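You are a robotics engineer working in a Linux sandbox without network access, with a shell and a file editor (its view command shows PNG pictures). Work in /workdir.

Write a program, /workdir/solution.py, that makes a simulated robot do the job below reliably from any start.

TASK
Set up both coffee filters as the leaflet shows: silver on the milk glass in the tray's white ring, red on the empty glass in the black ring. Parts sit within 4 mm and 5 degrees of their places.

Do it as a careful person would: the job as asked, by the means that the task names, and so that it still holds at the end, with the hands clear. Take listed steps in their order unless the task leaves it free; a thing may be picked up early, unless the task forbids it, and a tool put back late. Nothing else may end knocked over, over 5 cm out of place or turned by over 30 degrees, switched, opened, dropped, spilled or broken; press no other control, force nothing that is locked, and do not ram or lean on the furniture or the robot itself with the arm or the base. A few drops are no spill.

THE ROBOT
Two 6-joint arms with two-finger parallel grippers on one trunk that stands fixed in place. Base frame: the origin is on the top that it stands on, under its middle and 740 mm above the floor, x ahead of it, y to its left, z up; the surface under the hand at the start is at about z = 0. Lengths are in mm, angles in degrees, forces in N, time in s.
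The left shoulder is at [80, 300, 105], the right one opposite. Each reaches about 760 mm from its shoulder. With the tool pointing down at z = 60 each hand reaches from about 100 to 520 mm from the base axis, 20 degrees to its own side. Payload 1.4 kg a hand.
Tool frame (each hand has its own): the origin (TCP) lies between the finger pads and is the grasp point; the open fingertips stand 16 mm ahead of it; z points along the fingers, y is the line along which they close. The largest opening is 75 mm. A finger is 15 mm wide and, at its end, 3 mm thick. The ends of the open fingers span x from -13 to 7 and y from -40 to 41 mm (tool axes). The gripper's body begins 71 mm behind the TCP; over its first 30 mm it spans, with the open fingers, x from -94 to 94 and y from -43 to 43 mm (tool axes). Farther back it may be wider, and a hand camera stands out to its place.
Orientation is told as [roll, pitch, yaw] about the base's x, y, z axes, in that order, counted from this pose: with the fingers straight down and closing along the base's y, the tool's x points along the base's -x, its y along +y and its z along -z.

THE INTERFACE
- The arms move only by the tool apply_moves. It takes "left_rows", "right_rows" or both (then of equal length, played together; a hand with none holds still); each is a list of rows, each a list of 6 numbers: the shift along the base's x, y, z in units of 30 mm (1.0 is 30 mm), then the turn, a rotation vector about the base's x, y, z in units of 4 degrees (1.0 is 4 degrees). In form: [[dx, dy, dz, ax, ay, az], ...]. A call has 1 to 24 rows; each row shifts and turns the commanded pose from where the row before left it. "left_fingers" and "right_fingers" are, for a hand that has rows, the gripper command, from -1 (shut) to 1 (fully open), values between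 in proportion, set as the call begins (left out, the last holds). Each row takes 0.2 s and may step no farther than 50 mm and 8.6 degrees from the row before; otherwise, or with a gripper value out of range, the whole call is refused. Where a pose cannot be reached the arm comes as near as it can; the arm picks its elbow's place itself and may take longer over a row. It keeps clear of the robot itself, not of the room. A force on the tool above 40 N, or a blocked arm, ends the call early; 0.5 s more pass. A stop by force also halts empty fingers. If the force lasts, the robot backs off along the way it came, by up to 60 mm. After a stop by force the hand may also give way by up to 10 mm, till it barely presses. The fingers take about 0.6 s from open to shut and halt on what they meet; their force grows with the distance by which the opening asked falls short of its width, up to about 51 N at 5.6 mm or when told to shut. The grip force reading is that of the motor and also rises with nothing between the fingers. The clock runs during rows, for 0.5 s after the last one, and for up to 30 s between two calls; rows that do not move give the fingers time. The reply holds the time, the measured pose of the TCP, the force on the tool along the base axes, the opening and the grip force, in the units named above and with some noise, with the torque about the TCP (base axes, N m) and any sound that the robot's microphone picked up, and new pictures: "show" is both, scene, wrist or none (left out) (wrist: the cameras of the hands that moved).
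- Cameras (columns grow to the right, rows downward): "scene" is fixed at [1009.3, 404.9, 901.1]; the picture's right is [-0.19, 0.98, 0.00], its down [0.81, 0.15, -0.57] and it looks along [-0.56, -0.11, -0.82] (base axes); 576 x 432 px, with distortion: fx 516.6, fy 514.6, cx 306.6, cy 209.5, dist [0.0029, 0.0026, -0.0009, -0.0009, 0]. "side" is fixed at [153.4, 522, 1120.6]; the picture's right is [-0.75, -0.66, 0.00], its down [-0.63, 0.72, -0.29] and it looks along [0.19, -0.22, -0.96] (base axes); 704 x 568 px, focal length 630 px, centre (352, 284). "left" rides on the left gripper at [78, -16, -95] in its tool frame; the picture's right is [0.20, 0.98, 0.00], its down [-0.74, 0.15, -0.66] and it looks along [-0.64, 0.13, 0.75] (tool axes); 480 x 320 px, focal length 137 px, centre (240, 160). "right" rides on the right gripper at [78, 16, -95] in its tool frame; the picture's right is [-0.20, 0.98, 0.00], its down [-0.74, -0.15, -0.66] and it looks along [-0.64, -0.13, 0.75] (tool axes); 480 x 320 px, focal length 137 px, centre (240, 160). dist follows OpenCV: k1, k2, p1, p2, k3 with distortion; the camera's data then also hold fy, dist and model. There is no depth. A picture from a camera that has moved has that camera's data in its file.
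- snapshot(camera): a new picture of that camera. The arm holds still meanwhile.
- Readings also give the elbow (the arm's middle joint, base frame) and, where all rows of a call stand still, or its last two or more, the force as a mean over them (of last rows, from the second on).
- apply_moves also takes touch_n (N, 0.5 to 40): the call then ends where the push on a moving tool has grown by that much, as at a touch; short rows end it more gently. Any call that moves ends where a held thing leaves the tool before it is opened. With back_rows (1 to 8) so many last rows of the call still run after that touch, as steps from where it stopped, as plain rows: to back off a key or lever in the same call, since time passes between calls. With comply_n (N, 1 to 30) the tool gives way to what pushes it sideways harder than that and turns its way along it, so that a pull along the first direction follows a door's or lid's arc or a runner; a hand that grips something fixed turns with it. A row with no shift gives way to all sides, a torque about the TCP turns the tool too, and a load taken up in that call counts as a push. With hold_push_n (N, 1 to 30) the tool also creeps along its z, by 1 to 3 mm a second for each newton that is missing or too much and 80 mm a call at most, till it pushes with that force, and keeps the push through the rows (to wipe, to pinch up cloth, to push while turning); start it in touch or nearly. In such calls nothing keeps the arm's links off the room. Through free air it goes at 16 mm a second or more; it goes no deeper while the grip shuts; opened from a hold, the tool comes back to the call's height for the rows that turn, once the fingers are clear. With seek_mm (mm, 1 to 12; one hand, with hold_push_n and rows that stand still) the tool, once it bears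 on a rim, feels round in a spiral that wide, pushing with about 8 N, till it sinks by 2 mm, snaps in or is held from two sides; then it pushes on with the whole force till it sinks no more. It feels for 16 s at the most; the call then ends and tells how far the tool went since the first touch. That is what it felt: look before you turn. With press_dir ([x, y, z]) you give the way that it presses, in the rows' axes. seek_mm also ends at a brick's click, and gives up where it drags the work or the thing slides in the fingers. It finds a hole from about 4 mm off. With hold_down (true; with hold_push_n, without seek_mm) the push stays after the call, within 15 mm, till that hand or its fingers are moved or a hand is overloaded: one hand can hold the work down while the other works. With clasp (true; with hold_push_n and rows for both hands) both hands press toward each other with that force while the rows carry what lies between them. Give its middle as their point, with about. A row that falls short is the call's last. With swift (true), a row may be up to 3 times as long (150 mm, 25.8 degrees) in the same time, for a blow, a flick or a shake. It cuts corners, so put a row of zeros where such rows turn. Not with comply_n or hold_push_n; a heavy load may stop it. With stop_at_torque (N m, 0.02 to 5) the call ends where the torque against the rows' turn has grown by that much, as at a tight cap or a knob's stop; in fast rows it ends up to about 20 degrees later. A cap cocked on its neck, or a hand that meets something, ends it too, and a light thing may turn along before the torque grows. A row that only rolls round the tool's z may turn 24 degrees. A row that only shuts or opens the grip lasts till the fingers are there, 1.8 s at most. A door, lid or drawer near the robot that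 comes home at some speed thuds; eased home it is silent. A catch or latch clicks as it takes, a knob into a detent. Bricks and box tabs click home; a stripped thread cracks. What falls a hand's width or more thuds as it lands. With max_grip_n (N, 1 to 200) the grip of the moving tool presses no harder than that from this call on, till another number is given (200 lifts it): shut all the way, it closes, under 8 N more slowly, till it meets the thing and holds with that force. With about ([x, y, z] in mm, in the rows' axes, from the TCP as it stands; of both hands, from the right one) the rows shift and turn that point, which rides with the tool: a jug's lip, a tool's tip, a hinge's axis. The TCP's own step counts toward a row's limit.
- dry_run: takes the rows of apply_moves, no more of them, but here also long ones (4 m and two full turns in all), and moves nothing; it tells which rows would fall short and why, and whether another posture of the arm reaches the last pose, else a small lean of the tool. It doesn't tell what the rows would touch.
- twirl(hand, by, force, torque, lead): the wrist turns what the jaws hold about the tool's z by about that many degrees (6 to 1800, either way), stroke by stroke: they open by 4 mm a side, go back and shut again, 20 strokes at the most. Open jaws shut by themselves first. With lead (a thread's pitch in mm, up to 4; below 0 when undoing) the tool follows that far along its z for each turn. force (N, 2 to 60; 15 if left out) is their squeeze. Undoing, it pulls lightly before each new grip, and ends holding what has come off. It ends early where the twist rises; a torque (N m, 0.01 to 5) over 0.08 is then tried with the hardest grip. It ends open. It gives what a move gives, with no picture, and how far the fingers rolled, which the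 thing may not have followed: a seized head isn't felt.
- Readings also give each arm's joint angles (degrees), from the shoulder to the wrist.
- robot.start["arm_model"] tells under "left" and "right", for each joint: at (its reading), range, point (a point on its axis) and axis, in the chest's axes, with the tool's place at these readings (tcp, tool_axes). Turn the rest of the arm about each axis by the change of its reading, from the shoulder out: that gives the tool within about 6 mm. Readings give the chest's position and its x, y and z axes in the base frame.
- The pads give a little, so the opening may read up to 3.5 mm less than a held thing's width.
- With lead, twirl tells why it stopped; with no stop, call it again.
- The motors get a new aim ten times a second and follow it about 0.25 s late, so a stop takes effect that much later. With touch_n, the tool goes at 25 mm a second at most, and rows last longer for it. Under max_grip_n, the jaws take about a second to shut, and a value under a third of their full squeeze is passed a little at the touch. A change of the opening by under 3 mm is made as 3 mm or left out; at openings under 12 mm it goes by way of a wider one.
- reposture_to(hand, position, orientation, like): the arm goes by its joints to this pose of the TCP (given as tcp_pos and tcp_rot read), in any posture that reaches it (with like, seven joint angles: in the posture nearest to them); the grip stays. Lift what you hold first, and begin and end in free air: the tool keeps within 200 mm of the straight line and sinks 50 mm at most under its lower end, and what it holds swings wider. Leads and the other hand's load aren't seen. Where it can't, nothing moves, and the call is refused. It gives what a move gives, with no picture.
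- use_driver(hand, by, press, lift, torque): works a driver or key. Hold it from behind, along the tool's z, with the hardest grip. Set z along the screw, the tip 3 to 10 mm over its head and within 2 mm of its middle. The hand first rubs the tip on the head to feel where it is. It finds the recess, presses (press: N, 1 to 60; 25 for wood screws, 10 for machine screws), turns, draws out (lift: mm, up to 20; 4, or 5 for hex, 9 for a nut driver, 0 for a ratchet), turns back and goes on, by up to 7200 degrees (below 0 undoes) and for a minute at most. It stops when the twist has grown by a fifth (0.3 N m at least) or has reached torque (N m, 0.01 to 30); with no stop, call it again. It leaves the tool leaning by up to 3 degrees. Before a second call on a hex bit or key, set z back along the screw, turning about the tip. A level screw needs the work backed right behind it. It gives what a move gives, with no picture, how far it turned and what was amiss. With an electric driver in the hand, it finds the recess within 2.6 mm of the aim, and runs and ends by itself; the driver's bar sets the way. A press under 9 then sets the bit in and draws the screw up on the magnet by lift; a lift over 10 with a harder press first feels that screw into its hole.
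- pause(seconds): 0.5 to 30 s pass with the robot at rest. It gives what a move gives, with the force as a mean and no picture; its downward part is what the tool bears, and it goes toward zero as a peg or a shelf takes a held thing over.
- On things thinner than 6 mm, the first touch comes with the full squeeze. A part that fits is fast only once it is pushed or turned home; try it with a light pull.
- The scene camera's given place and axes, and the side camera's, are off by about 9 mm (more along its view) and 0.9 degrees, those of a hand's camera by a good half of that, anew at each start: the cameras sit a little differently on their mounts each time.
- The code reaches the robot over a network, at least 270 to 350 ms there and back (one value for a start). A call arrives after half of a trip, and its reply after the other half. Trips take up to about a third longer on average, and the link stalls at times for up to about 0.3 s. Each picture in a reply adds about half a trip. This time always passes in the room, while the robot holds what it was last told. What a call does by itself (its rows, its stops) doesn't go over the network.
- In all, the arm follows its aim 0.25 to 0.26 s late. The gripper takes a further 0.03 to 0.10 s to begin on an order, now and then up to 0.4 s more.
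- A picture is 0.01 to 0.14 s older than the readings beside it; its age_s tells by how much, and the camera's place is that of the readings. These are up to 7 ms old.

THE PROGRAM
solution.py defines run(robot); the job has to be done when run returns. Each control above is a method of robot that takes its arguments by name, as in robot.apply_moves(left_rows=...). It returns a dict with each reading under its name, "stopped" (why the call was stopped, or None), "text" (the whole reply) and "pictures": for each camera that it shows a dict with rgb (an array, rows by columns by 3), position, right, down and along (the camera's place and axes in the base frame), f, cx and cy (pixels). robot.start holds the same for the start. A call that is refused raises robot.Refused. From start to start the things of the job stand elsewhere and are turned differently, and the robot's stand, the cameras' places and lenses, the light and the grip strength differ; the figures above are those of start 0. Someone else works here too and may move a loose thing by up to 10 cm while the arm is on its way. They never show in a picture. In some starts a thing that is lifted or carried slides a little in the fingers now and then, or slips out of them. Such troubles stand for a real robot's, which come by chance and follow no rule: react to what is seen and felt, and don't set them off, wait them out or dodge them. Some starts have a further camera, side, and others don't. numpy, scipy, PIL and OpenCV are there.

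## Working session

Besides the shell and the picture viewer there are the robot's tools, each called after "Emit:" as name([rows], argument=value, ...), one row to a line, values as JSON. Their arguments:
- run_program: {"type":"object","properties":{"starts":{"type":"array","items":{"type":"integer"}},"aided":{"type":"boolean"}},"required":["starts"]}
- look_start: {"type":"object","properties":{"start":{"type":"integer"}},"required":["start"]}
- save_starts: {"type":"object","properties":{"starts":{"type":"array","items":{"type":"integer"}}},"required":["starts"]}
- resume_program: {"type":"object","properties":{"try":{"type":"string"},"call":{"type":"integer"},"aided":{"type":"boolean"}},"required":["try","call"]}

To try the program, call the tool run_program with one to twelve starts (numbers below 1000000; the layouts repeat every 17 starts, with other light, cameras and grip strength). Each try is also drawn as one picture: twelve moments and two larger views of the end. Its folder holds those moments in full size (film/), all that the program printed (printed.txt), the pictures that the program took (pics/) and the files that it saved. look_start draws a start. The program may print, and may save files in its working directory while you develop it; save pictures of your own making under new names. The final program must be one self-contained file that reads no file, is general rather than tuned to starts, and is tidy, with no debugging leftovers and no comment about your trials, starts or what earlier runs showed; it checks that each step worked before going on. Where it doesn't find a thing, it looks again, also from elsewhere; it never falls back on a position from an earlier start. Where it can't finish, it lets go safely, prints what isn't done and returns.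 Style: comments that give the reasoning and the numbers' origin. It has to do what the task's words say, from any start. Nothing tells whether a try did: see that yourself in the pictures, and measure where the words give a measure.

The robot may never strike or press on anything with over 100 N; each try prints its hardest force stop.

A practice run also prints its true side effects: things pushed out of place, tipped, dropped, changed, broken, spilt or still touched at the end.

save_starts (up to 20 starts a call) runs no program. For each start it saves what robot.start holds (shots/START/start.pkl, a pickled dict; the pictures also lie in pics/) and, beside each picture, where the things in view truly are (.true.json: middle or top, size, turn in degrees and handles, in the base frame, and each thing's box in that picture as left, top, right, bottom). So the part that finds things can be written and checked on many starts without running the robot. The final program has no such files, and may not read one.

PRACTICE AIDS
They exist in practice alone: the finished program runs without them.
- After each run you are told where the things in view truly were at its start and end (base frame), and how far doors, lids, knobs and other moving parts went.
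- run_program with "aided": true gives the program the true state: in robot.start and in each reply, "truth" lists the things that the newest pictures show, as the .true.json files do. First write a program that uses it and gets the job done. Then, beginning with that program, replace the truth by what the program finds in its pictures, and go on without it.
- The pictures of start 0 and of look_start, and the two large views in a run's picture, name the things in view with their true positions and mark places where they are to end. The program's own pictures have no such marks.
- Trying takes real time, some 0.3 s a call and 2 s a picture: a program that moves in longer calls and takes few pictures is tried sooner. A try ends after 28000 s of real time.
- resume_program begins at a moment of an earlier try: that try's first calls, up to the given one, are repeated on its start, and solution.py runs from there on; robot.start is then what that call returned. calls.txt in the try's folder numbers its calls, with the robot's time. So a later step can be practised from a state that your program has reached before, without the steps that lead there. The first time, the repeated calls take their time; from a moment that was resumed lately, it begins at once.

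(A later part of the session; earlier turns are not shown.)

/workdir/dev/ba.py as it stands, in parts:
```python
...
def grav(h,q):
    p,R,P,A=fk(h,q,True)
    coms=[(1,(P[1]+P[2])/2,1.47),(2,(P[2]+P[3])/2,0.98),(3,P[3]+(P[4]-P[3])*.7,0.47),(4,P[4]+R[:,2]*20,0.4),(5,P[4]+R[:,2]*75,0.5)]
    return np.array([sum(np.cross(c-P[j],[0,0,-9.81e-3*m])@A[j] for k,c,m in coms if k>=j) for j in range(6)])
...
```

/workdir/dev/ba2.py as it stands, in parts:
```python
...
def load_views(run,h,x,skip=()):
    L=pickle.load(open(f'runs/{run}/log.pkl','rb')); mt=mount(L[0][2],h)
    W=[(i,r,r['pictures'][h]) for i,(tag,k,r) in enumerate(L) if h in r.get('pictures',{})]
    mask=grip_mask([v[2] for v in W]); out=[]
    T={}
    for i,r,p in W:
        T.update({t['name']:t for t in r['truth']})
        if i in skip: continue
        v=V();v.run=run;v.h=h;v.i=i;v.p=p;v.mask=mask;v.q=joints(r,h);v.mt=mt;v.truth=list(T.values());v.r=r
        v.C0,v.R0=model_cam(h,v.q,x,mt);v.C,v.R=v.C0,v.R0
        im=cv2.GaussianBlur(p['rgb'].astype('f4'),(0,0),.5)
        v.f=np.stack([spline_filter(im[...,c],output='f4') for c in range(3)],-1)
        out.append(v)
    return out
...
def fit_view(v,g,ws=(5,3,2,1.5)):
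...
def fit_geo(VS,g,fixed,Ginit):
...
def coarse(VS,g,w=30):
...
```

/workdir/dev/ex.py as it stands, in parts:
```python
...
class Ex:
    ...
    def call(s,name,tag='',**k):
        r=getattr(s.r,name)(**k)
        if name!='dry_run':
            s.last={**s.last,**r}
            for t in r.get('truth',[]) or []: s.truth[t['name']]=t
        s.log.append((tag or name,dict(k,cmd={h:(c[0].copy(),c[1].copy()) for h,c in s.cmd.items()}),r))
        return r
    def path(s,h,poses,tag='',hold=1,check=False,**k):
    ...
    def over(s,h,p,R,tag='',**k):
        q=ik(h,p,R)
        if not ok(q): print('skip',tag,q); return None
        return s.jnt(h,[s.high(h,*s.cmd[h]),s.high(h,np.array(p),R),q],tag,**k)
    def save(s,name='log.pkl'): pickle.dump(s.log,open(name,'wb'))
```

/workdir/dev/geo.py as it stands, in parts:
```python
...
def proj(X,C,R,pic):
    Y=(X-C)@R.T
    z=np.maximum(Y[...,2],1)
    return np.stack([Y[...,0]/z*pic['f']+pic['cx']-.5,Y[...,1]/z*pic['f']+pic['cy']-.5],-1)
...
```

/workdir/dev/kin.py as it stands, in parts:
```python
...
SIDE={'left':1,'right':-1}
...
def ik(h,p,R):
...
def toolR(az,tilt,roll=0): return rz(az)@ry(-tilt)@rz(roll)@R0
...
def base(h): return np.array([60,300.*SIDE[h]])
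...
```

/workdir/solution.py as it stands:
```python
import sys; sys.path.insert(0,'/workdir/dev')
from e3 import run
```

View /workdir/tmp/m.png

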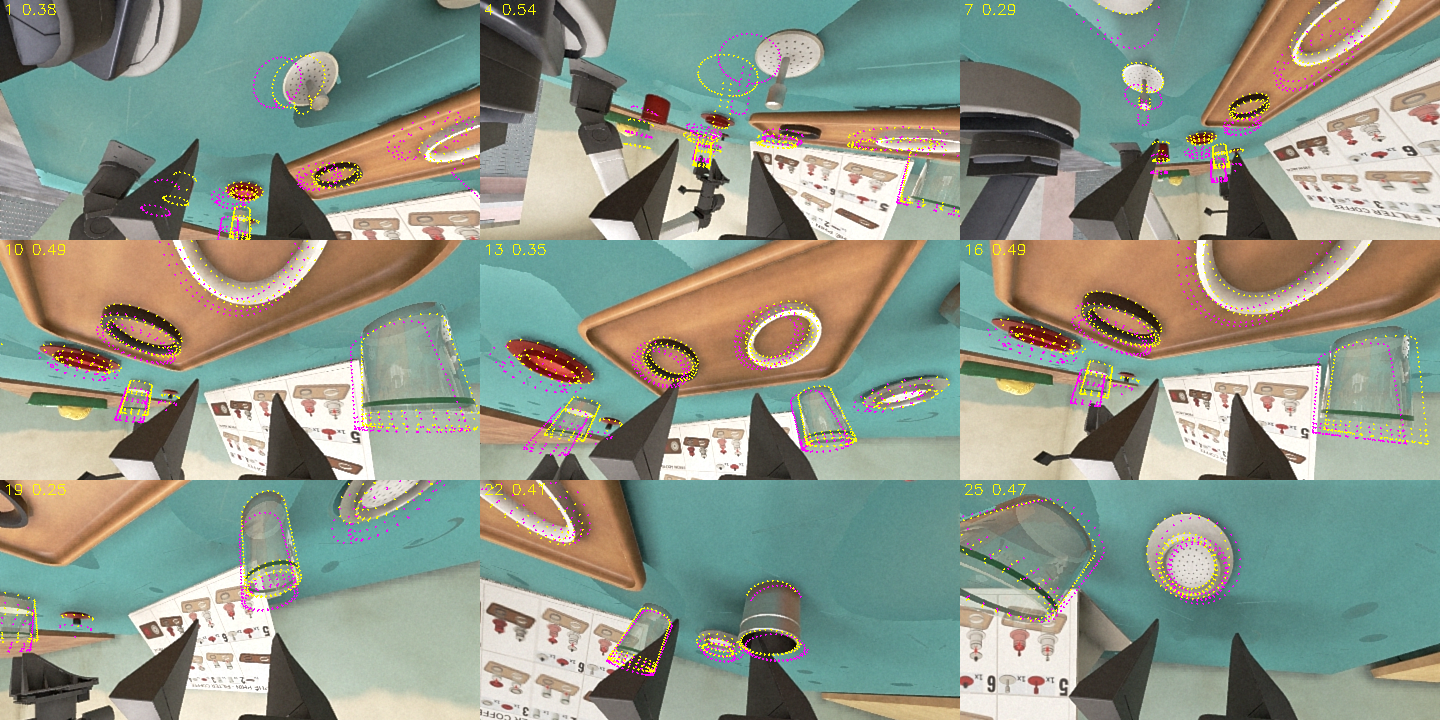

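```bash
cd /workdir; cat > tmp/b.py <<'E'
import sys; sys.path.insert(0,'dev')
import ba,ba2
from ba2 import *; from mont import mont
np.set_printoptions(precision=2,suppress=True,linewidth=170)
VS,g=pickle.load(open('tmp/vs4.pkl','rb'))
SG=np.r_[[2]*6,[3]*3,[.4]*3,.15,.15,.5,.5,[10]*3,1,1]
def cam2(v,x):
    if not hasattr(v,'g'): v.g=grav(v.h,v.q)
    p,R=fk(v.h,v.q+x[:6]+np.r_[0,x[12:15]*v.g[1:4],x[15]*v.g[4],0]);b=np.r_[base(v.h),0]
    Rb=rx(x[19])@ry(x[20]);p=Rb@(p-b)+b+x[16:19];R=Rb@R
    return p+R@(v.mt[0]+x[6:9]),v.mt[1]@(R@Rot.from_rotvec(x[9:12],degrees=True).as_matrix()).T
rng=np.random.default_rng(0)
for run in('004_start6','004_start14','004_start9'):
    for h in SIDE:
        W=[v for v in VS if (v.run,v.h)==(run,h)];x=np.zeros(21)
        for w in(45,20,8):
            for v in W: v.C0,v.R0=cam2(v,x);v.C,v.R=v.C0,v.R0
            obs=coarse(W,g,w)
            def res(x):
                cams={id(v):cam2(v,x) for v in W}
                return np.r_[np.concatenate([(proj(o[1],*cams[id(o[0])],o[0].p)-o[2])/1.5 for o in obs]),x/SG]
            r=least_squares(res,x,loss='soft_l1',f_scale=1.5);r=least_squares(res,r.x,loss='cauchy',f_scale=1.5);x=r.x
        print(run,h,len(obs),np.median(np.abs(r.fun[:-21]))*1.5,'\n  ',x[:6],x[6:12],x[12:16],x[16:])
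        for v in W:
            v.C0,v.R0=cam2(v,x);v.C,v.R=v.C0,v.R0;v.x=x;fit_view(v,g,(4,3,2,1.5))
        print('  ',np.array([v.med for v in W if v.obs]))
pickle.dump((VS,g),open('tmp/vs5.pkl','wb'))
E
time python3 tmp/b.py
```

```text
004_start6 left 47 0.19074342739605754 
   [-0.51  0.06  0.1   0.11 -0.97 -4.02] [-1.53  3.47  4.74  0.32 -0.22 -0.02] [ 0.03  0.02  0.13 -0.13] [ 1.55 -2.18 -2.14  0.02 -0.63]
   [0.17 0.27 0.24 0.25 0.31 0.35 0.25 0.27 0.33 0.34 0.26 0.34 0.34 0.08 0.27 0.21 0.14 0.2  0.25 0.2  0.22 0.15 0.13 0.17 0.2  0.17 0.16 0.15 0.25]
004_start6 right 56 0.23498841062601628 
   [ 1.    0.05  0.06 -1.77  3.26  0.78] [ 3.32  1.05  0.45 -0.15 -0.14  0.  ] [ 0.06  0.03  0.32 -0.09] [-4.69  3.71 -1.17 -0.12 -0.81]
   [0.21 0.11 0.1  0.08 0.08 0.23 0.22 0.22 0.27 0.14 0.19 0.14 0.2  0.21 0.25 0.2  0.22 0.3  0.38 0.32 0.35 0.4  0.29 0.31 0.3  0.34 0.3  0.3  0.32]
004_start14 left 62 0.8090815105165136 
   [-0.16 -0.22  0.19 -5.64  0.29 -0.48] [ 3.14  1.19  0.49  0.14 -0.18 -0.03] [ 0.06 -0.02  0.1  -0.01] [-22.7    0.04  -2.37   0.04  -0.73]
   [0.31 0.28 0.31 0.28 0.34 0.34 0.31 0.26 0.37 0.42 0.4  0.42 0.34 0.36 0.32 0.35 0.44 0.5  0.28 0.24 0.29 0.27 0.33 0.29 0.22 0.26 0.28 0.22 0.18 0.31 0.27 0.34 0.27]
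004_start14 right 28 0.22582404644030166 
   [ 0.32  0.03 -0.54 -0.2   1.39 -1.8 ] [-0.56 -1.21  2.97 -0.04  0.07 -0.01] [ 0.06 -0.01 -0.08 -0.04] [-1.22  2.84 -6.39 -0.51 -0.42]
   [0.24 0.13 0.08 0.08 0.15 0.22 0.4  0.18 0.22 0.21 0.28 0.3  0.35 0.21 0.2  0.19 0.22]
004_start9 left 30 0.51693876173875 
   [ 0.15  0.17  0.3  -1.29  1.85  2.1 ] [ 2.63 -0.28 -0.09 -0.08 -0.08 -0.06] [ 0.04  0.1   0.01 -0.04] [-1.57 -1.94 -0.14 -0.06 -1.06]
   [0.19 0.2  0.23 0.23 0.24 0.27 0.26 0.24 0.27 0.21 0.31 0.41 0.28 0.21 0.18 0.23 0.26 0.14 0.24 0.27 0.27]
004_start9 right 75 0.5356452195557324 
   [ 0.03 -0.21  0.13  1.32 -0.07 -0.62] [ 2.34 -1.98 -0.54 -0.27 -0.11  0.05] [ 0.04  0.07  0.49 -0.13] [ 9.03  0.5  -2.48 -0.   -0.87]
   [0.48 0.23 0.22 0.23 0.19 0.27 0.32 0.34 0.35 0.26 0.27 0.24 0.31 0.28 0.1  0.09 0.16 0.5  0.35 0.41 0.39 0.46 0.51 0.47 0.44 0.18 0.35 0.25 0.22 0.28 0.27 0.3  0.38
 0.4  0.29 0.3  0.31]
real	0m37.986s
user	0m36.648s
sys	0m1.106s
```

```bash
cd /workdir; cat > tmp/b.py <<'E'
import sys; sys.path.insert(0,'dev')
from ba2 import *; from mont import mont
VS,g=pickle.load(open('tmp/vs5.pkl','rb'));Gi=dict(g)
for it in range(6):
    g=fit_geo([v for v in VS if v.obs and v.med<.4],g,('g_h','s_h','c_h','t_h','l_h','s_sk','l_sk'),Gi)
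    for v in VS: fit_view(v,g,(2,1.5))
    print(it,np.median([v.med for v in VS if v.obs]),sum(v.med>.4 for v in VS if v.obs))
print({k:round(float(x),2) for k,x in g.items()})
pickle.dump((VS,g),open('tmp/vs6.pkl','wb'))
E
cat > tmp/c.py <<'E'
import sys; sys.path.insert(0,'dev')
from ba2 import *
np.set_printoptions(precision=2,suppress=True,linewidth=190)
VS,g=pickle.load(open('tmp/vs6.pkl','rb'))
groups=dict(off=[2]*6,camp=[3]*3,camr=[.4]*3,sag=[.15,.15,.5,.5],bt=[15]*3,br=[1,1],play=[.3]*6,gs=[.3]*3,link=[2]*3)
def cam2(v,X):
    z=lambda k:X.get(k,np.zeros(len(groups[k])))
    dq=z('off')+np.r_[0,z('sag')*v.g[1:5],0]+z('play')*np.tanh(v.fr/.2)+np.r_[0,0,0,z('gs')*np.tanh(v.g[3:]/.03)]
    p,R,P,A=fk(v.h,v.q+dq,True);b=np.r_[base(v.h),0]
    p=p+z('link')[0]*(P[2]-P[1])/264+z('link')[1]*(P[3]-P[2])/252+z('link')[2]*(P[4]-P[3])/74
    Rb=rx(z('br')[0])@ry(z('br')[1]);p=Rb@(p-b)+b+z('bt');R=Rb@R
    return p+R@(v.mt[0]+z('camp')),v.mt[1]@(R@Rot.from_rotvec(z('camr'),degrees=True).as_matrix()).T
for run in('004_start6','004_start14','004_start9'):
    L=pickle.load(open(f'runs/{run}/log.pkl','rb'))
    for h in SIDE:
        W=[v for v in VS if (v.run,v.h)==(run,h) and v.obs and v.med<.38 and v.i>0]
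        for v in W:
            v.fr=v.q-ik(h,*L[v.i][1]['cmd'][h]);v.W=np.linalg.cholesky(np.linalg.inv(v.cov*1.0+np.diag([.25**2]*3+[.05**2]*3))).T
        print(run,h,len(W))
        for keys in (['off','camp','camr','bt'],['off','camp','camr','bt','sag'],['off','camp','camr','bt','sag','br'],['off','camp','camr','bt','sag','br','play'],['off','camp','camr','bt','sag','br','gs'],list(groups)):
            sg=np.concatenate([groups[k] for k in keys]);sp=np.cumsum([len(groups[k]) for k in keys])[:-1]
            def err(x):
                X=dict(zip(keys,np.split(x,sp)));o=[]
                for v in W:
                    C,R=cam2(v,X);o.append(np.r_[C-v.C,Rot.from_matrix(R.T@v.R).as_rotvec(degrees=True)])
                return np.array(o)
            r=least_squares(lambda x:np.r_[np.concatenate([v.W@e for v,e in zip(W,err(x))]),x/sg],np.zeros(len(sg)),loss='soft_l1')
            print('   ',keys[4:],round(r.cost,1),np.median(np.abs(err(r.x)),0))
        print('      ',{k:a for k,a in zip(keys,np.split(r.x,sp))}.__repr__().replace('array',''))
E
python3 tmp/b.py; python3 tmp/c.py
```

```text
0 0.2560025416854056 9
1 0.26036861644362524 9
2 0.24417783602492504 2
3 0.254873200411851 3
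4 0.24084707468951125 1
5 0.24857838018248485 3
{'g_top': 28.94, 'g_in': 26.22, 'g_bot': 24.11, 'g_h': 82.0, 'g_b0': 72.93, 'g_b1': 76.91, 'g_br': 28.43, 'm_r': 23.15, 'm_z': 28.06, 's_r': 41.93, 's_z0': 7.1, 's_z1': 9.0, 's_co': 29.43, 's_cz': 9.03, 's_h': 18.0, 's_ci': 27.84, 's_fz': 7.67, 's_sk': 25.0, 'c_r': 24.5, 'c_h': 52.0, 'c_ro': 25.91, 'c_ri': 23.77, 'c_bz': 36.0, 'c_fz': 16.54, 't_r': 22.6, 't_z': 2.11, 't_s': 2.89, 't_k': 5.88, 't_k0': 25.01, 't_h': 38.0, 'l_r': 28.34, 'l_z0': 8.08, 'l_z1': 8.3, 'l_k': 6.89, 'l_k0': 12.86, 'l_h': 31.0, 'l_sk': 23.0, 'r_o': 31.9, 'r_i': 28.61, 'r_z0': 8.84, 'r_z1': 18.93, 'r_d': 61.89}
004_start6 left 28
    [] 194.4 [0.61 0.5  0.72 0.27 0.37 0.09]
    ['sag'] 188.2 [0.51 0.35 0.65 0.3  0.33 0.09]
    ['sag', 'br'] 84.8 [0.27 0.3  0.27 0.08 0.07 0.13]
    ['sag', 'br', 'play'] 53.5 [0.18 0.28 0.2  0.06 0.07 0.09]
    ['sag', 'br', 'gs'] 84.7 [0.26 0.29 0.27 0.08 0.07 0.14]
    ['bt', 'br', 'play', 'gs', 'link'] 51.2 [0.21 0.18 0.19 0.07 0.05 0.1 ]
       {'off': ([-0.3 ,  0.07,  0.38, -0.18, -0.91, -3.77]), 'camp': ([-1.3 ,  5.02,  5.66]), 'camr': ([ 0.43, -0.19, -0.02]), 'sag': ([0.05, 0.01, 0.23, 0.53]), 'bt': ([ 1.61, -2.37, -1.39]), 'br': ([-0.04, -0.75]), 'play': ([0.18, 0.03, 0.03, 0.04, 0.09, 0.08]), 'gs': ([-0.  ,  0.07,  0.  ]), 'link': ([ 0.23,  0.08, -0.93])}
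004_start6 right 28
    [] 309.7 [0.54 0.4  0.92 0.43 0.26 0.11]
    ['sag'] 284.8 [0.53 0.5  0.64 0.46 0.18 0.1 ]
    ['sag', 'br'] 96.2 [0.38 0.28 0.26 0.07 0.07 0.09]
    ['sag', 'br', 'play'] 54.3 [0.29 0.19 0.19 0.06 0.07 0.07]
    ['sag', 'br', 'gs'] 96.2 [0.38 0.28 0.26 0.07 0.07 0.09]
    ['bt', 'br', 'play', 'gs', 'link'] 48.5 [0.24 0.28 0.17 0.07 0.05 0.06]
       {'off': ([ 0.71,  0.03,  0.67, -1.66,  2.97,  0.7 ]), 'camp': ([3.81, 1.93, 1.78]), 'camr': ([ 0.  , -0.2 , -0.02]), 'sag': ([ 0.07, -0.09,  0.5 ,  0.03]), 'bt': ([-5.05,  3.74, -0.41]), 'br': ([-0.02, -1.05]), 'play': ([0.19, 0.04, 0.03, 0.03, 0.11, 0.07]), 'gs': ([-0.03,  0.05, -0.  ]), 'link': ([0.68, 0.94, 0.39])}
004_start14 left 30
    [] 205.6 [0.45 0.41 0.46 0.14 0.25 0.11]
    ['sag'] 202.3 [0.48 0.42 0.55 0.13 0.25 0.11]
    ['sag', 'br'] 155.1 [0.39 0.38 0.4  0.09 0.18 0.13]
    ['sag', 'br', 'play'] 128.3 [0.47 0.35 0.4  0.07 0.18 0.11]
    ['sag', 'br', 'gs'] 155.1 [0.38 0.38 0.4  0.09 0.18 0.14]
    ['bt', 'br', 'play', 'gs', 'link'] 127.3 [0.5  0.33 0.42 0.08 0.19 0.12]
       {'off': ([ 0.08, -0.49, -0.41, -5.35,  0.38, -0.51]), 'camp': ([3.34, 1.87, 0.85]), 'camr': ([ 0.13, -0.06, -0.05]), 'sag': ([ 0.05,  0.07,  0.02, -0.01]), 'bt': ([-22.74,   0.17,  -2.07]), 'br': ([ 0.03, -0.45]), 'play': ([ 0.13, -0.03,  0.01,  0.01,  0.01,  0.05]), 'gs': ([ 0.02,  0.06, -0.  ]), 'link': ([-0.01,  0.02, -0.2 ])}
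004_start14 right 16
    [] 76.2 [0.41 0.34 0.36 0.27 0.12 0.14]
    ['sag'] 68.6 [0.36 0.25 0.44 0.28 0.11 0.15]
    ['sag', 'br'] 37.1 [0.22 0.3  0.22 0.07 0.1  0.1 ]
    ['sag', 'br', 'play'] 32.5 [0.29 0.21 0.17 0.07 0.06 0.11]
    ['sag', 'br', 'gs'] 36.8 [0.24 0.3  0.24 0.07 0.1  0.1 ]
    ['bt', 'br', 'play', 'gs', 'link'] 29.8 [0.3  0.2  0.18 0.05 0.05 0.08]
       {'off': ([ 0.58,  0.61,  0.24, -0.92,  2.1 , -1.85]), 'camp': ([-0.35, -1.99,  8.3 ]), 'camr': ([-0.52,  0.04,  0.01]), 'sag': ([ 0.05, -0.06,  0.49,  0.31]), 'bt': ([-0.84,  3.81, -1.31]), 'br': ([ 0.21, -1.27]), 'play': ([ 0.09,  0.04,  0.01,  0.01, -0.01,  0.07]), 'gs': ([0.25, 0.1 , 0.  ]), 'link': ([0.17, 0.54, 0.06])}
004_start9 left 20
    [] 202.3 [1.22 0.63 1.35 0.21 0.52 0.21]
    ['sag'] 198.3 [1.06 0.56 1.1  0.31 0.43 0.21]
    ['sag', 'br'] 69.0 [0.53 0.5  0.34 0.09 0.11 0.12]
    ['sag', 'br', 'play'] 54.2 [0.44 0.45 0.37 0.06 0.08 0.09]
    ['sag', 'br', 'gs'] 68.6 [0.53 0.51 0.33 0.08 0.1  0.14]
    ['bt', 'br', 'play', 'gs', 'link'] 51.9 [0.41 0.42 0.34 0.04 0.08 0.1 ]
       {'off': ([ 0.33,  0.53,  0.04, -1.19,  1.71,  2.16]), 'camp': ([ 2.87, -0.52, -1.38]), 'camr': ([-0.38,  0.03, -0.05]), 'sag': ([0.03, 0.08, 0.41, 0.64]), 'bt': ([-0.72, -1.7 ,  0.89]), 'br': ([-0.01, -1.12]), 'play': ([ 0.12,  0.05, -0.04, -0.07,  0.07,  0.04]), 'gs': ([-0.02,  0.09,  0.  ]), 'link': ([-0.17, -0.64,  0.71])}
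004_start9 right 34
    [] 294.0 [0.87 0.61 0.62 0.25 0.46 0.09]
    ['sag'] 281.3 [0.81 0.54 0.68 0.35 0.4  0.13]
    ['sag', 'br'] 119.7 [0.47 0.49 0.29 0.09 0.17 0.1 ]
    ['sag', 'br', 'play'] 80.8 [0.34 0.24 0.3  0.1  0.12 0.07]
    ['sag', 'br', 'gs'] 119.3 [0.48 0.49 0.29 0.08 0.17 0.1 ]
    ['bt', 'br', 'play', 'gs', 'link'] 78.7 [0.34 0.2  0.29 0.09 0.12 0.07]
       {'off': ([ 0.09,  0.11, -0.28,  1.97, -0.18, -0.56]), 'camp': ([ 1.36, -2.23, -1.73]), 'camr': ([-0.15,  0.02,  0.05]), 'sag': ([0.04, 0.04, 0.41, 0.21]), 'bt': ([ 9.15,  0.14, -4.29]), 'br': ([ 0.06, -0.82]), 'play': ([ 0.16,  0.04, -0.  ,  0.02,  0.05,  0.08]), 'gs': ([-0.04,  0.08, -0.  ]), 'link': ([-0.06, -0.42, -0.16])}
```

```bash
cd /workdir
cat > tmp/c.py <<'E'
import sys; sys.path.insert(0,'dev')
from ba2 import *; from mont import mont
VS,g=pickle.load(open('tmp/vs6.pkl','rb'))
ims=[]
for run,h in(('004_start6','left'),('004_start14','right')):
    a=np.median([v.p['rgb'] for v in VS if (v.run,v.h)==(run,h)],axis=0)[120:290,90:390,::-1]
    a=(np.clip(a/130,0,1)**.8*255).astype('u1');im=cv2.resize(a,None,fx=5,fy=5,interpolation=cv2.INTER_CUBIC)
    for x in range(100,390,20): cv2.putText(im,str(x),((x-90)*5-12,12),0,.4,(0,0,255));cv2.line(im,((x-90)*5+2,14),((x-90)*5+2,24),(0,0,255))
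    for y in range(130,290,10): cv2.putText(im,str(y),(0,(y-120)*5+6),0,.4,(0,0,255));cv2.line(im,(26,(y-120)*5+2),(36,(y-120)*5+2),(0,0,255))
    ims.append(im)
cv2.imwrite('tmp/m.png',ims[0])
E
python3 tmp/c.py
cat > dev/e4.py <<'E'
import numpy as np
from kin import *; from ex import Ex; from coll0 import *
def run(robot):
    e=Ex(robot)
    try:
        # left hand shows itself, right hand looks
        e.over('left',np.array([290,60,190.]),toolR(-45,25),'show',check=True)
        e.over('right',np.array([200,-110,200.]),toolR(55,45),'look',check=True,show='wrist')
        for p,R in (([270,30,170.],toolR(-30,15)),([270,20,150.],toolR(-30,5,40)),([270,20,150.],toolR(-30,5,-60))):
            e.jnt('left',[ik('left',p,R)],'show',check=True)
            for w in(1,-.7):
                e.path('left',[e.cmd['left']],'w',hold=3,left_fingers=w,show='wrist');e.call('snapshot',camera='right')
        e.over('right',np.array([330,-300,150.]),toolR(0,5),'away',check=True)
        for h in SIDE:
            e.over(h,np.r_[base(h)+[250,120*SIDE[h]],150],toolR(25*SIDE[h],0),'fing',check=True)
            for w in(1,.5,0,-.5,-.8,1):
                e.path(h,[e.cmd[h]],'fw',hold=4,show='wrist',**{h+'_fingers':w})
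    finally:
        e.save()
E
sed -i 's/e3/e4/' solution.py
```

```text
(no output)
```

Emit:
run_program(starts=[6], aided=true)

```text
start 6: the program ran to its end; ended at 68 s after 39 calls; force stops 0; side effects: none; picture: runs/005_start6/film.png
truly, at the start (base frame, mm): coffee tray middle [256.0, -10.0, 10.0], turned -94.0 degrees; milk glass middle [509.0, -235.0, 41.0], turned -12.0 degrees; silver filter saucer middle [108.0, 94.0, 9.0], turned -14.0 degrees; silver filter chamber middle [226.0, 392.0, 26.0], turned -111.0 degrees; silver filter tamper middle [165.0, -189.0, 19.0], turned -88.0 degrees; silver filter lid middle [398.0, 145.0, 16.0], turned -116.0 degrees; empty glass middle [269.0, 232.0, 41.0], turned 74.0 degrees; red filter saucer middle [231.0, -376.0, 9.0], turned 93.0 degrees; red filter chamber middle [401.0, -160.0, 26.0], turned 116.0 degrees; red filter tamper middle [319.0, 361.0, 19.0], turned 150.0 degrees; red filter lid middle [478.0, -499.0, 16.0], turned -132.0 degrees; leaflet middle [610.0, 101.0, 133.0], turned -94.0 degrees
truly, at the end (base frame, mm): coffee tray middle [256.0, -10.0, 10.0], turned -94.0 degrees; milk glass middle [509.0, -235.0, 41.0], turned -12.0 degrees; silver filter saucer middle [108.0, 94.0, 9.0], turned -14.0 degrees; silver filter chamber middle [226.0, 392.0, 26.0], turned -111.0 degrees; silver filter tamper middle [165.0, -189.0, 19.0], turned -88.0 degrees; silver filter lid middle [398.0, 145.0, 16.0], turned -116.0 degrees; empty glass middle [269.0, 232.0, 41.0], turned 74.0 degrees; red filter saucer middle [231.0, -376.0, 9.0], turned 93.0 degrees; red filter chamber middle [401.0, -160.0, 26.0], turned 116.0 degrees; red filter tamper middle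 [319.0, 361.0, 19.0], turned 150.0 degrees; red filter lid middle [478.0, -499.0, 16.0], turned -132.0 degrees; leaflet middle [610.0, 101.0, 133.0], turned -94.0 degrees
```

View /workdir/tmp/m.png

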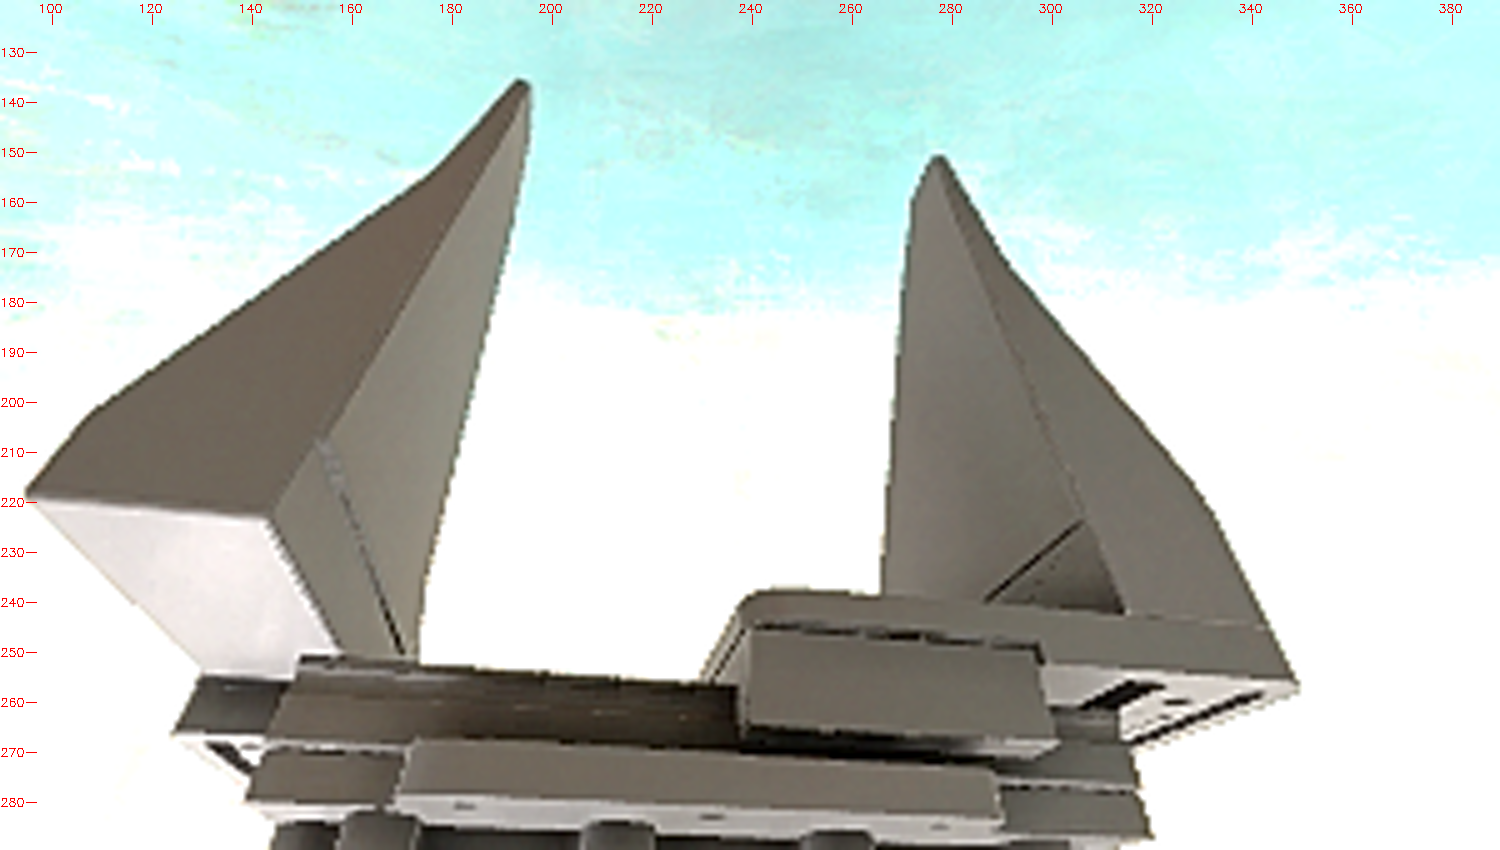

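```bash
cd /workdir; ls; ls dev runs tmp; cat dev/kin.py
```

```text
dev
pics
runs
shots
solution.py
start0
tmp
dev:
__pycache__
ba.py
ba2.py
base0.py
coll0.py
e1.py
e2.py
e3.py
e4.py
ex.py
geo.py
kin.py
kin0.py
mont.py
rect.py

runs:
002_start0
003_start14
003_start6
004_start14
004_start6
004_start9
005_start6

tmp:
a.py
b.py
c.py
leaf.png
m.png
m0.png
m1.png
m2.png
mont.py
o_003_start14_left.png
o_003_start14_right.png
o_003_start6_left.png
o_003_start6_right.png
obs.pkl
ov.py
vs.pkl
vs2.pkl
vs3.pkl
vs4.pkl
vs5.pkl
vs6.pkl
x0.pkl
import numpy as np
from scipy.spatial.transform import Rotation as Rot
R0=np.diag([-1.,1,-1])
SIDE={'left':1,'right':-1}
LIM=np.array([[-148,173],[-88,118],[2,175],[-88,88],[2,178],[-118,118.]])
def rx(a): c,s=np.cos(np.radians(a)),np.sin(np.radians(a)); return np.array([[1,0,0],[0,c,-s],[0,s,c]])
def ry(a): c,s=np.cos(np.radians(a)),np.sin(np.radians(a)); return np.array([[c,0,s],[0,1,0],[-s,0,c]])
def rz(a): c,s=np.cos(np.radians(a)),np.sin(np.radians(a)); return np.array([[c,-s,0],[s,c,0],[0,0,1]])
def fk(h,q,full=False):
    s=SIDE[h]
    b=np.array([60,300.*s,105]); R1=rz(-s*q[0]); S=b+R1@[20,0,0]
    R2=R1@ry(q[1]); E=S+R2@[0,0,264]
    R3=R2@ry(q[2]-90); W=E+R3@[245,0,60]
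    R4=R3@ry(q[3]-90); V=W+R4@[0,0,-74]
    R5=R4@rx(s*(q[4]-90)); R6=R5@rz(s*q[5])
    p=V+R6@[-44,0,-166.3]
    if full: return p,R6@R0,np.array([b,S,E,W,V,V]),np.array([[0,0,-s],R1[:,1],R1[:,1],R1[:,1],s*R4[:,0],s*R5[:,2]])
    return p,R6@R0
def ik(h,p,R):
    s=SIDE[h]; R6=R@R0
    V=np.asarray(p)-R6@[-44,0,-166.3]-[60,300*s,105]
    az=np.degrees(np.arctan2(V[1],V[0])); M=rz(-az)@R6
    pitch,b,c=Rot.from_matrix(M).as_euler('YXZ',degrees=True)
    W=np.array([np.hypot(V[0],V[1])-20,0,V[2]])-ry(pitch)@[0,0,-74]
    d=np.hypot(W[0],W[2]); L=np.hypot(245,60)
    cs=(d*d-264**2-L*L)/(2*264*L)
    if abs(cs)>1: return None
    bend=np.arccos(cs)
    q2=np.degrees(np.arctan2(W[0],W[2])-np.arctan2(L*np.sin(bend),264+L*cs))
    q3=np.degrees(bend+np.arctan2(60,245))
    return np.array([-s*az,q2,q3,pitch+180-q2-q3,90+s*b,s*c])
def ok(q,m=3): return q is not None and np.all(q>LIM[:,0]+m) and np.all(q<LIM[:,1]-m)
def toolR(az,tilt,roll=0): return rz(az)@ry(-tilt)@rz(roll)@R0
def rpy2R(r): return rz(r[2])@ry(r[1])@rx(r[0])@R0
def base(h): return np.array([60,300.*SIDE[h]])
CAM={'left':np.array([78,-16,-95.]),'right':np.array([78,16,-95.])}
```

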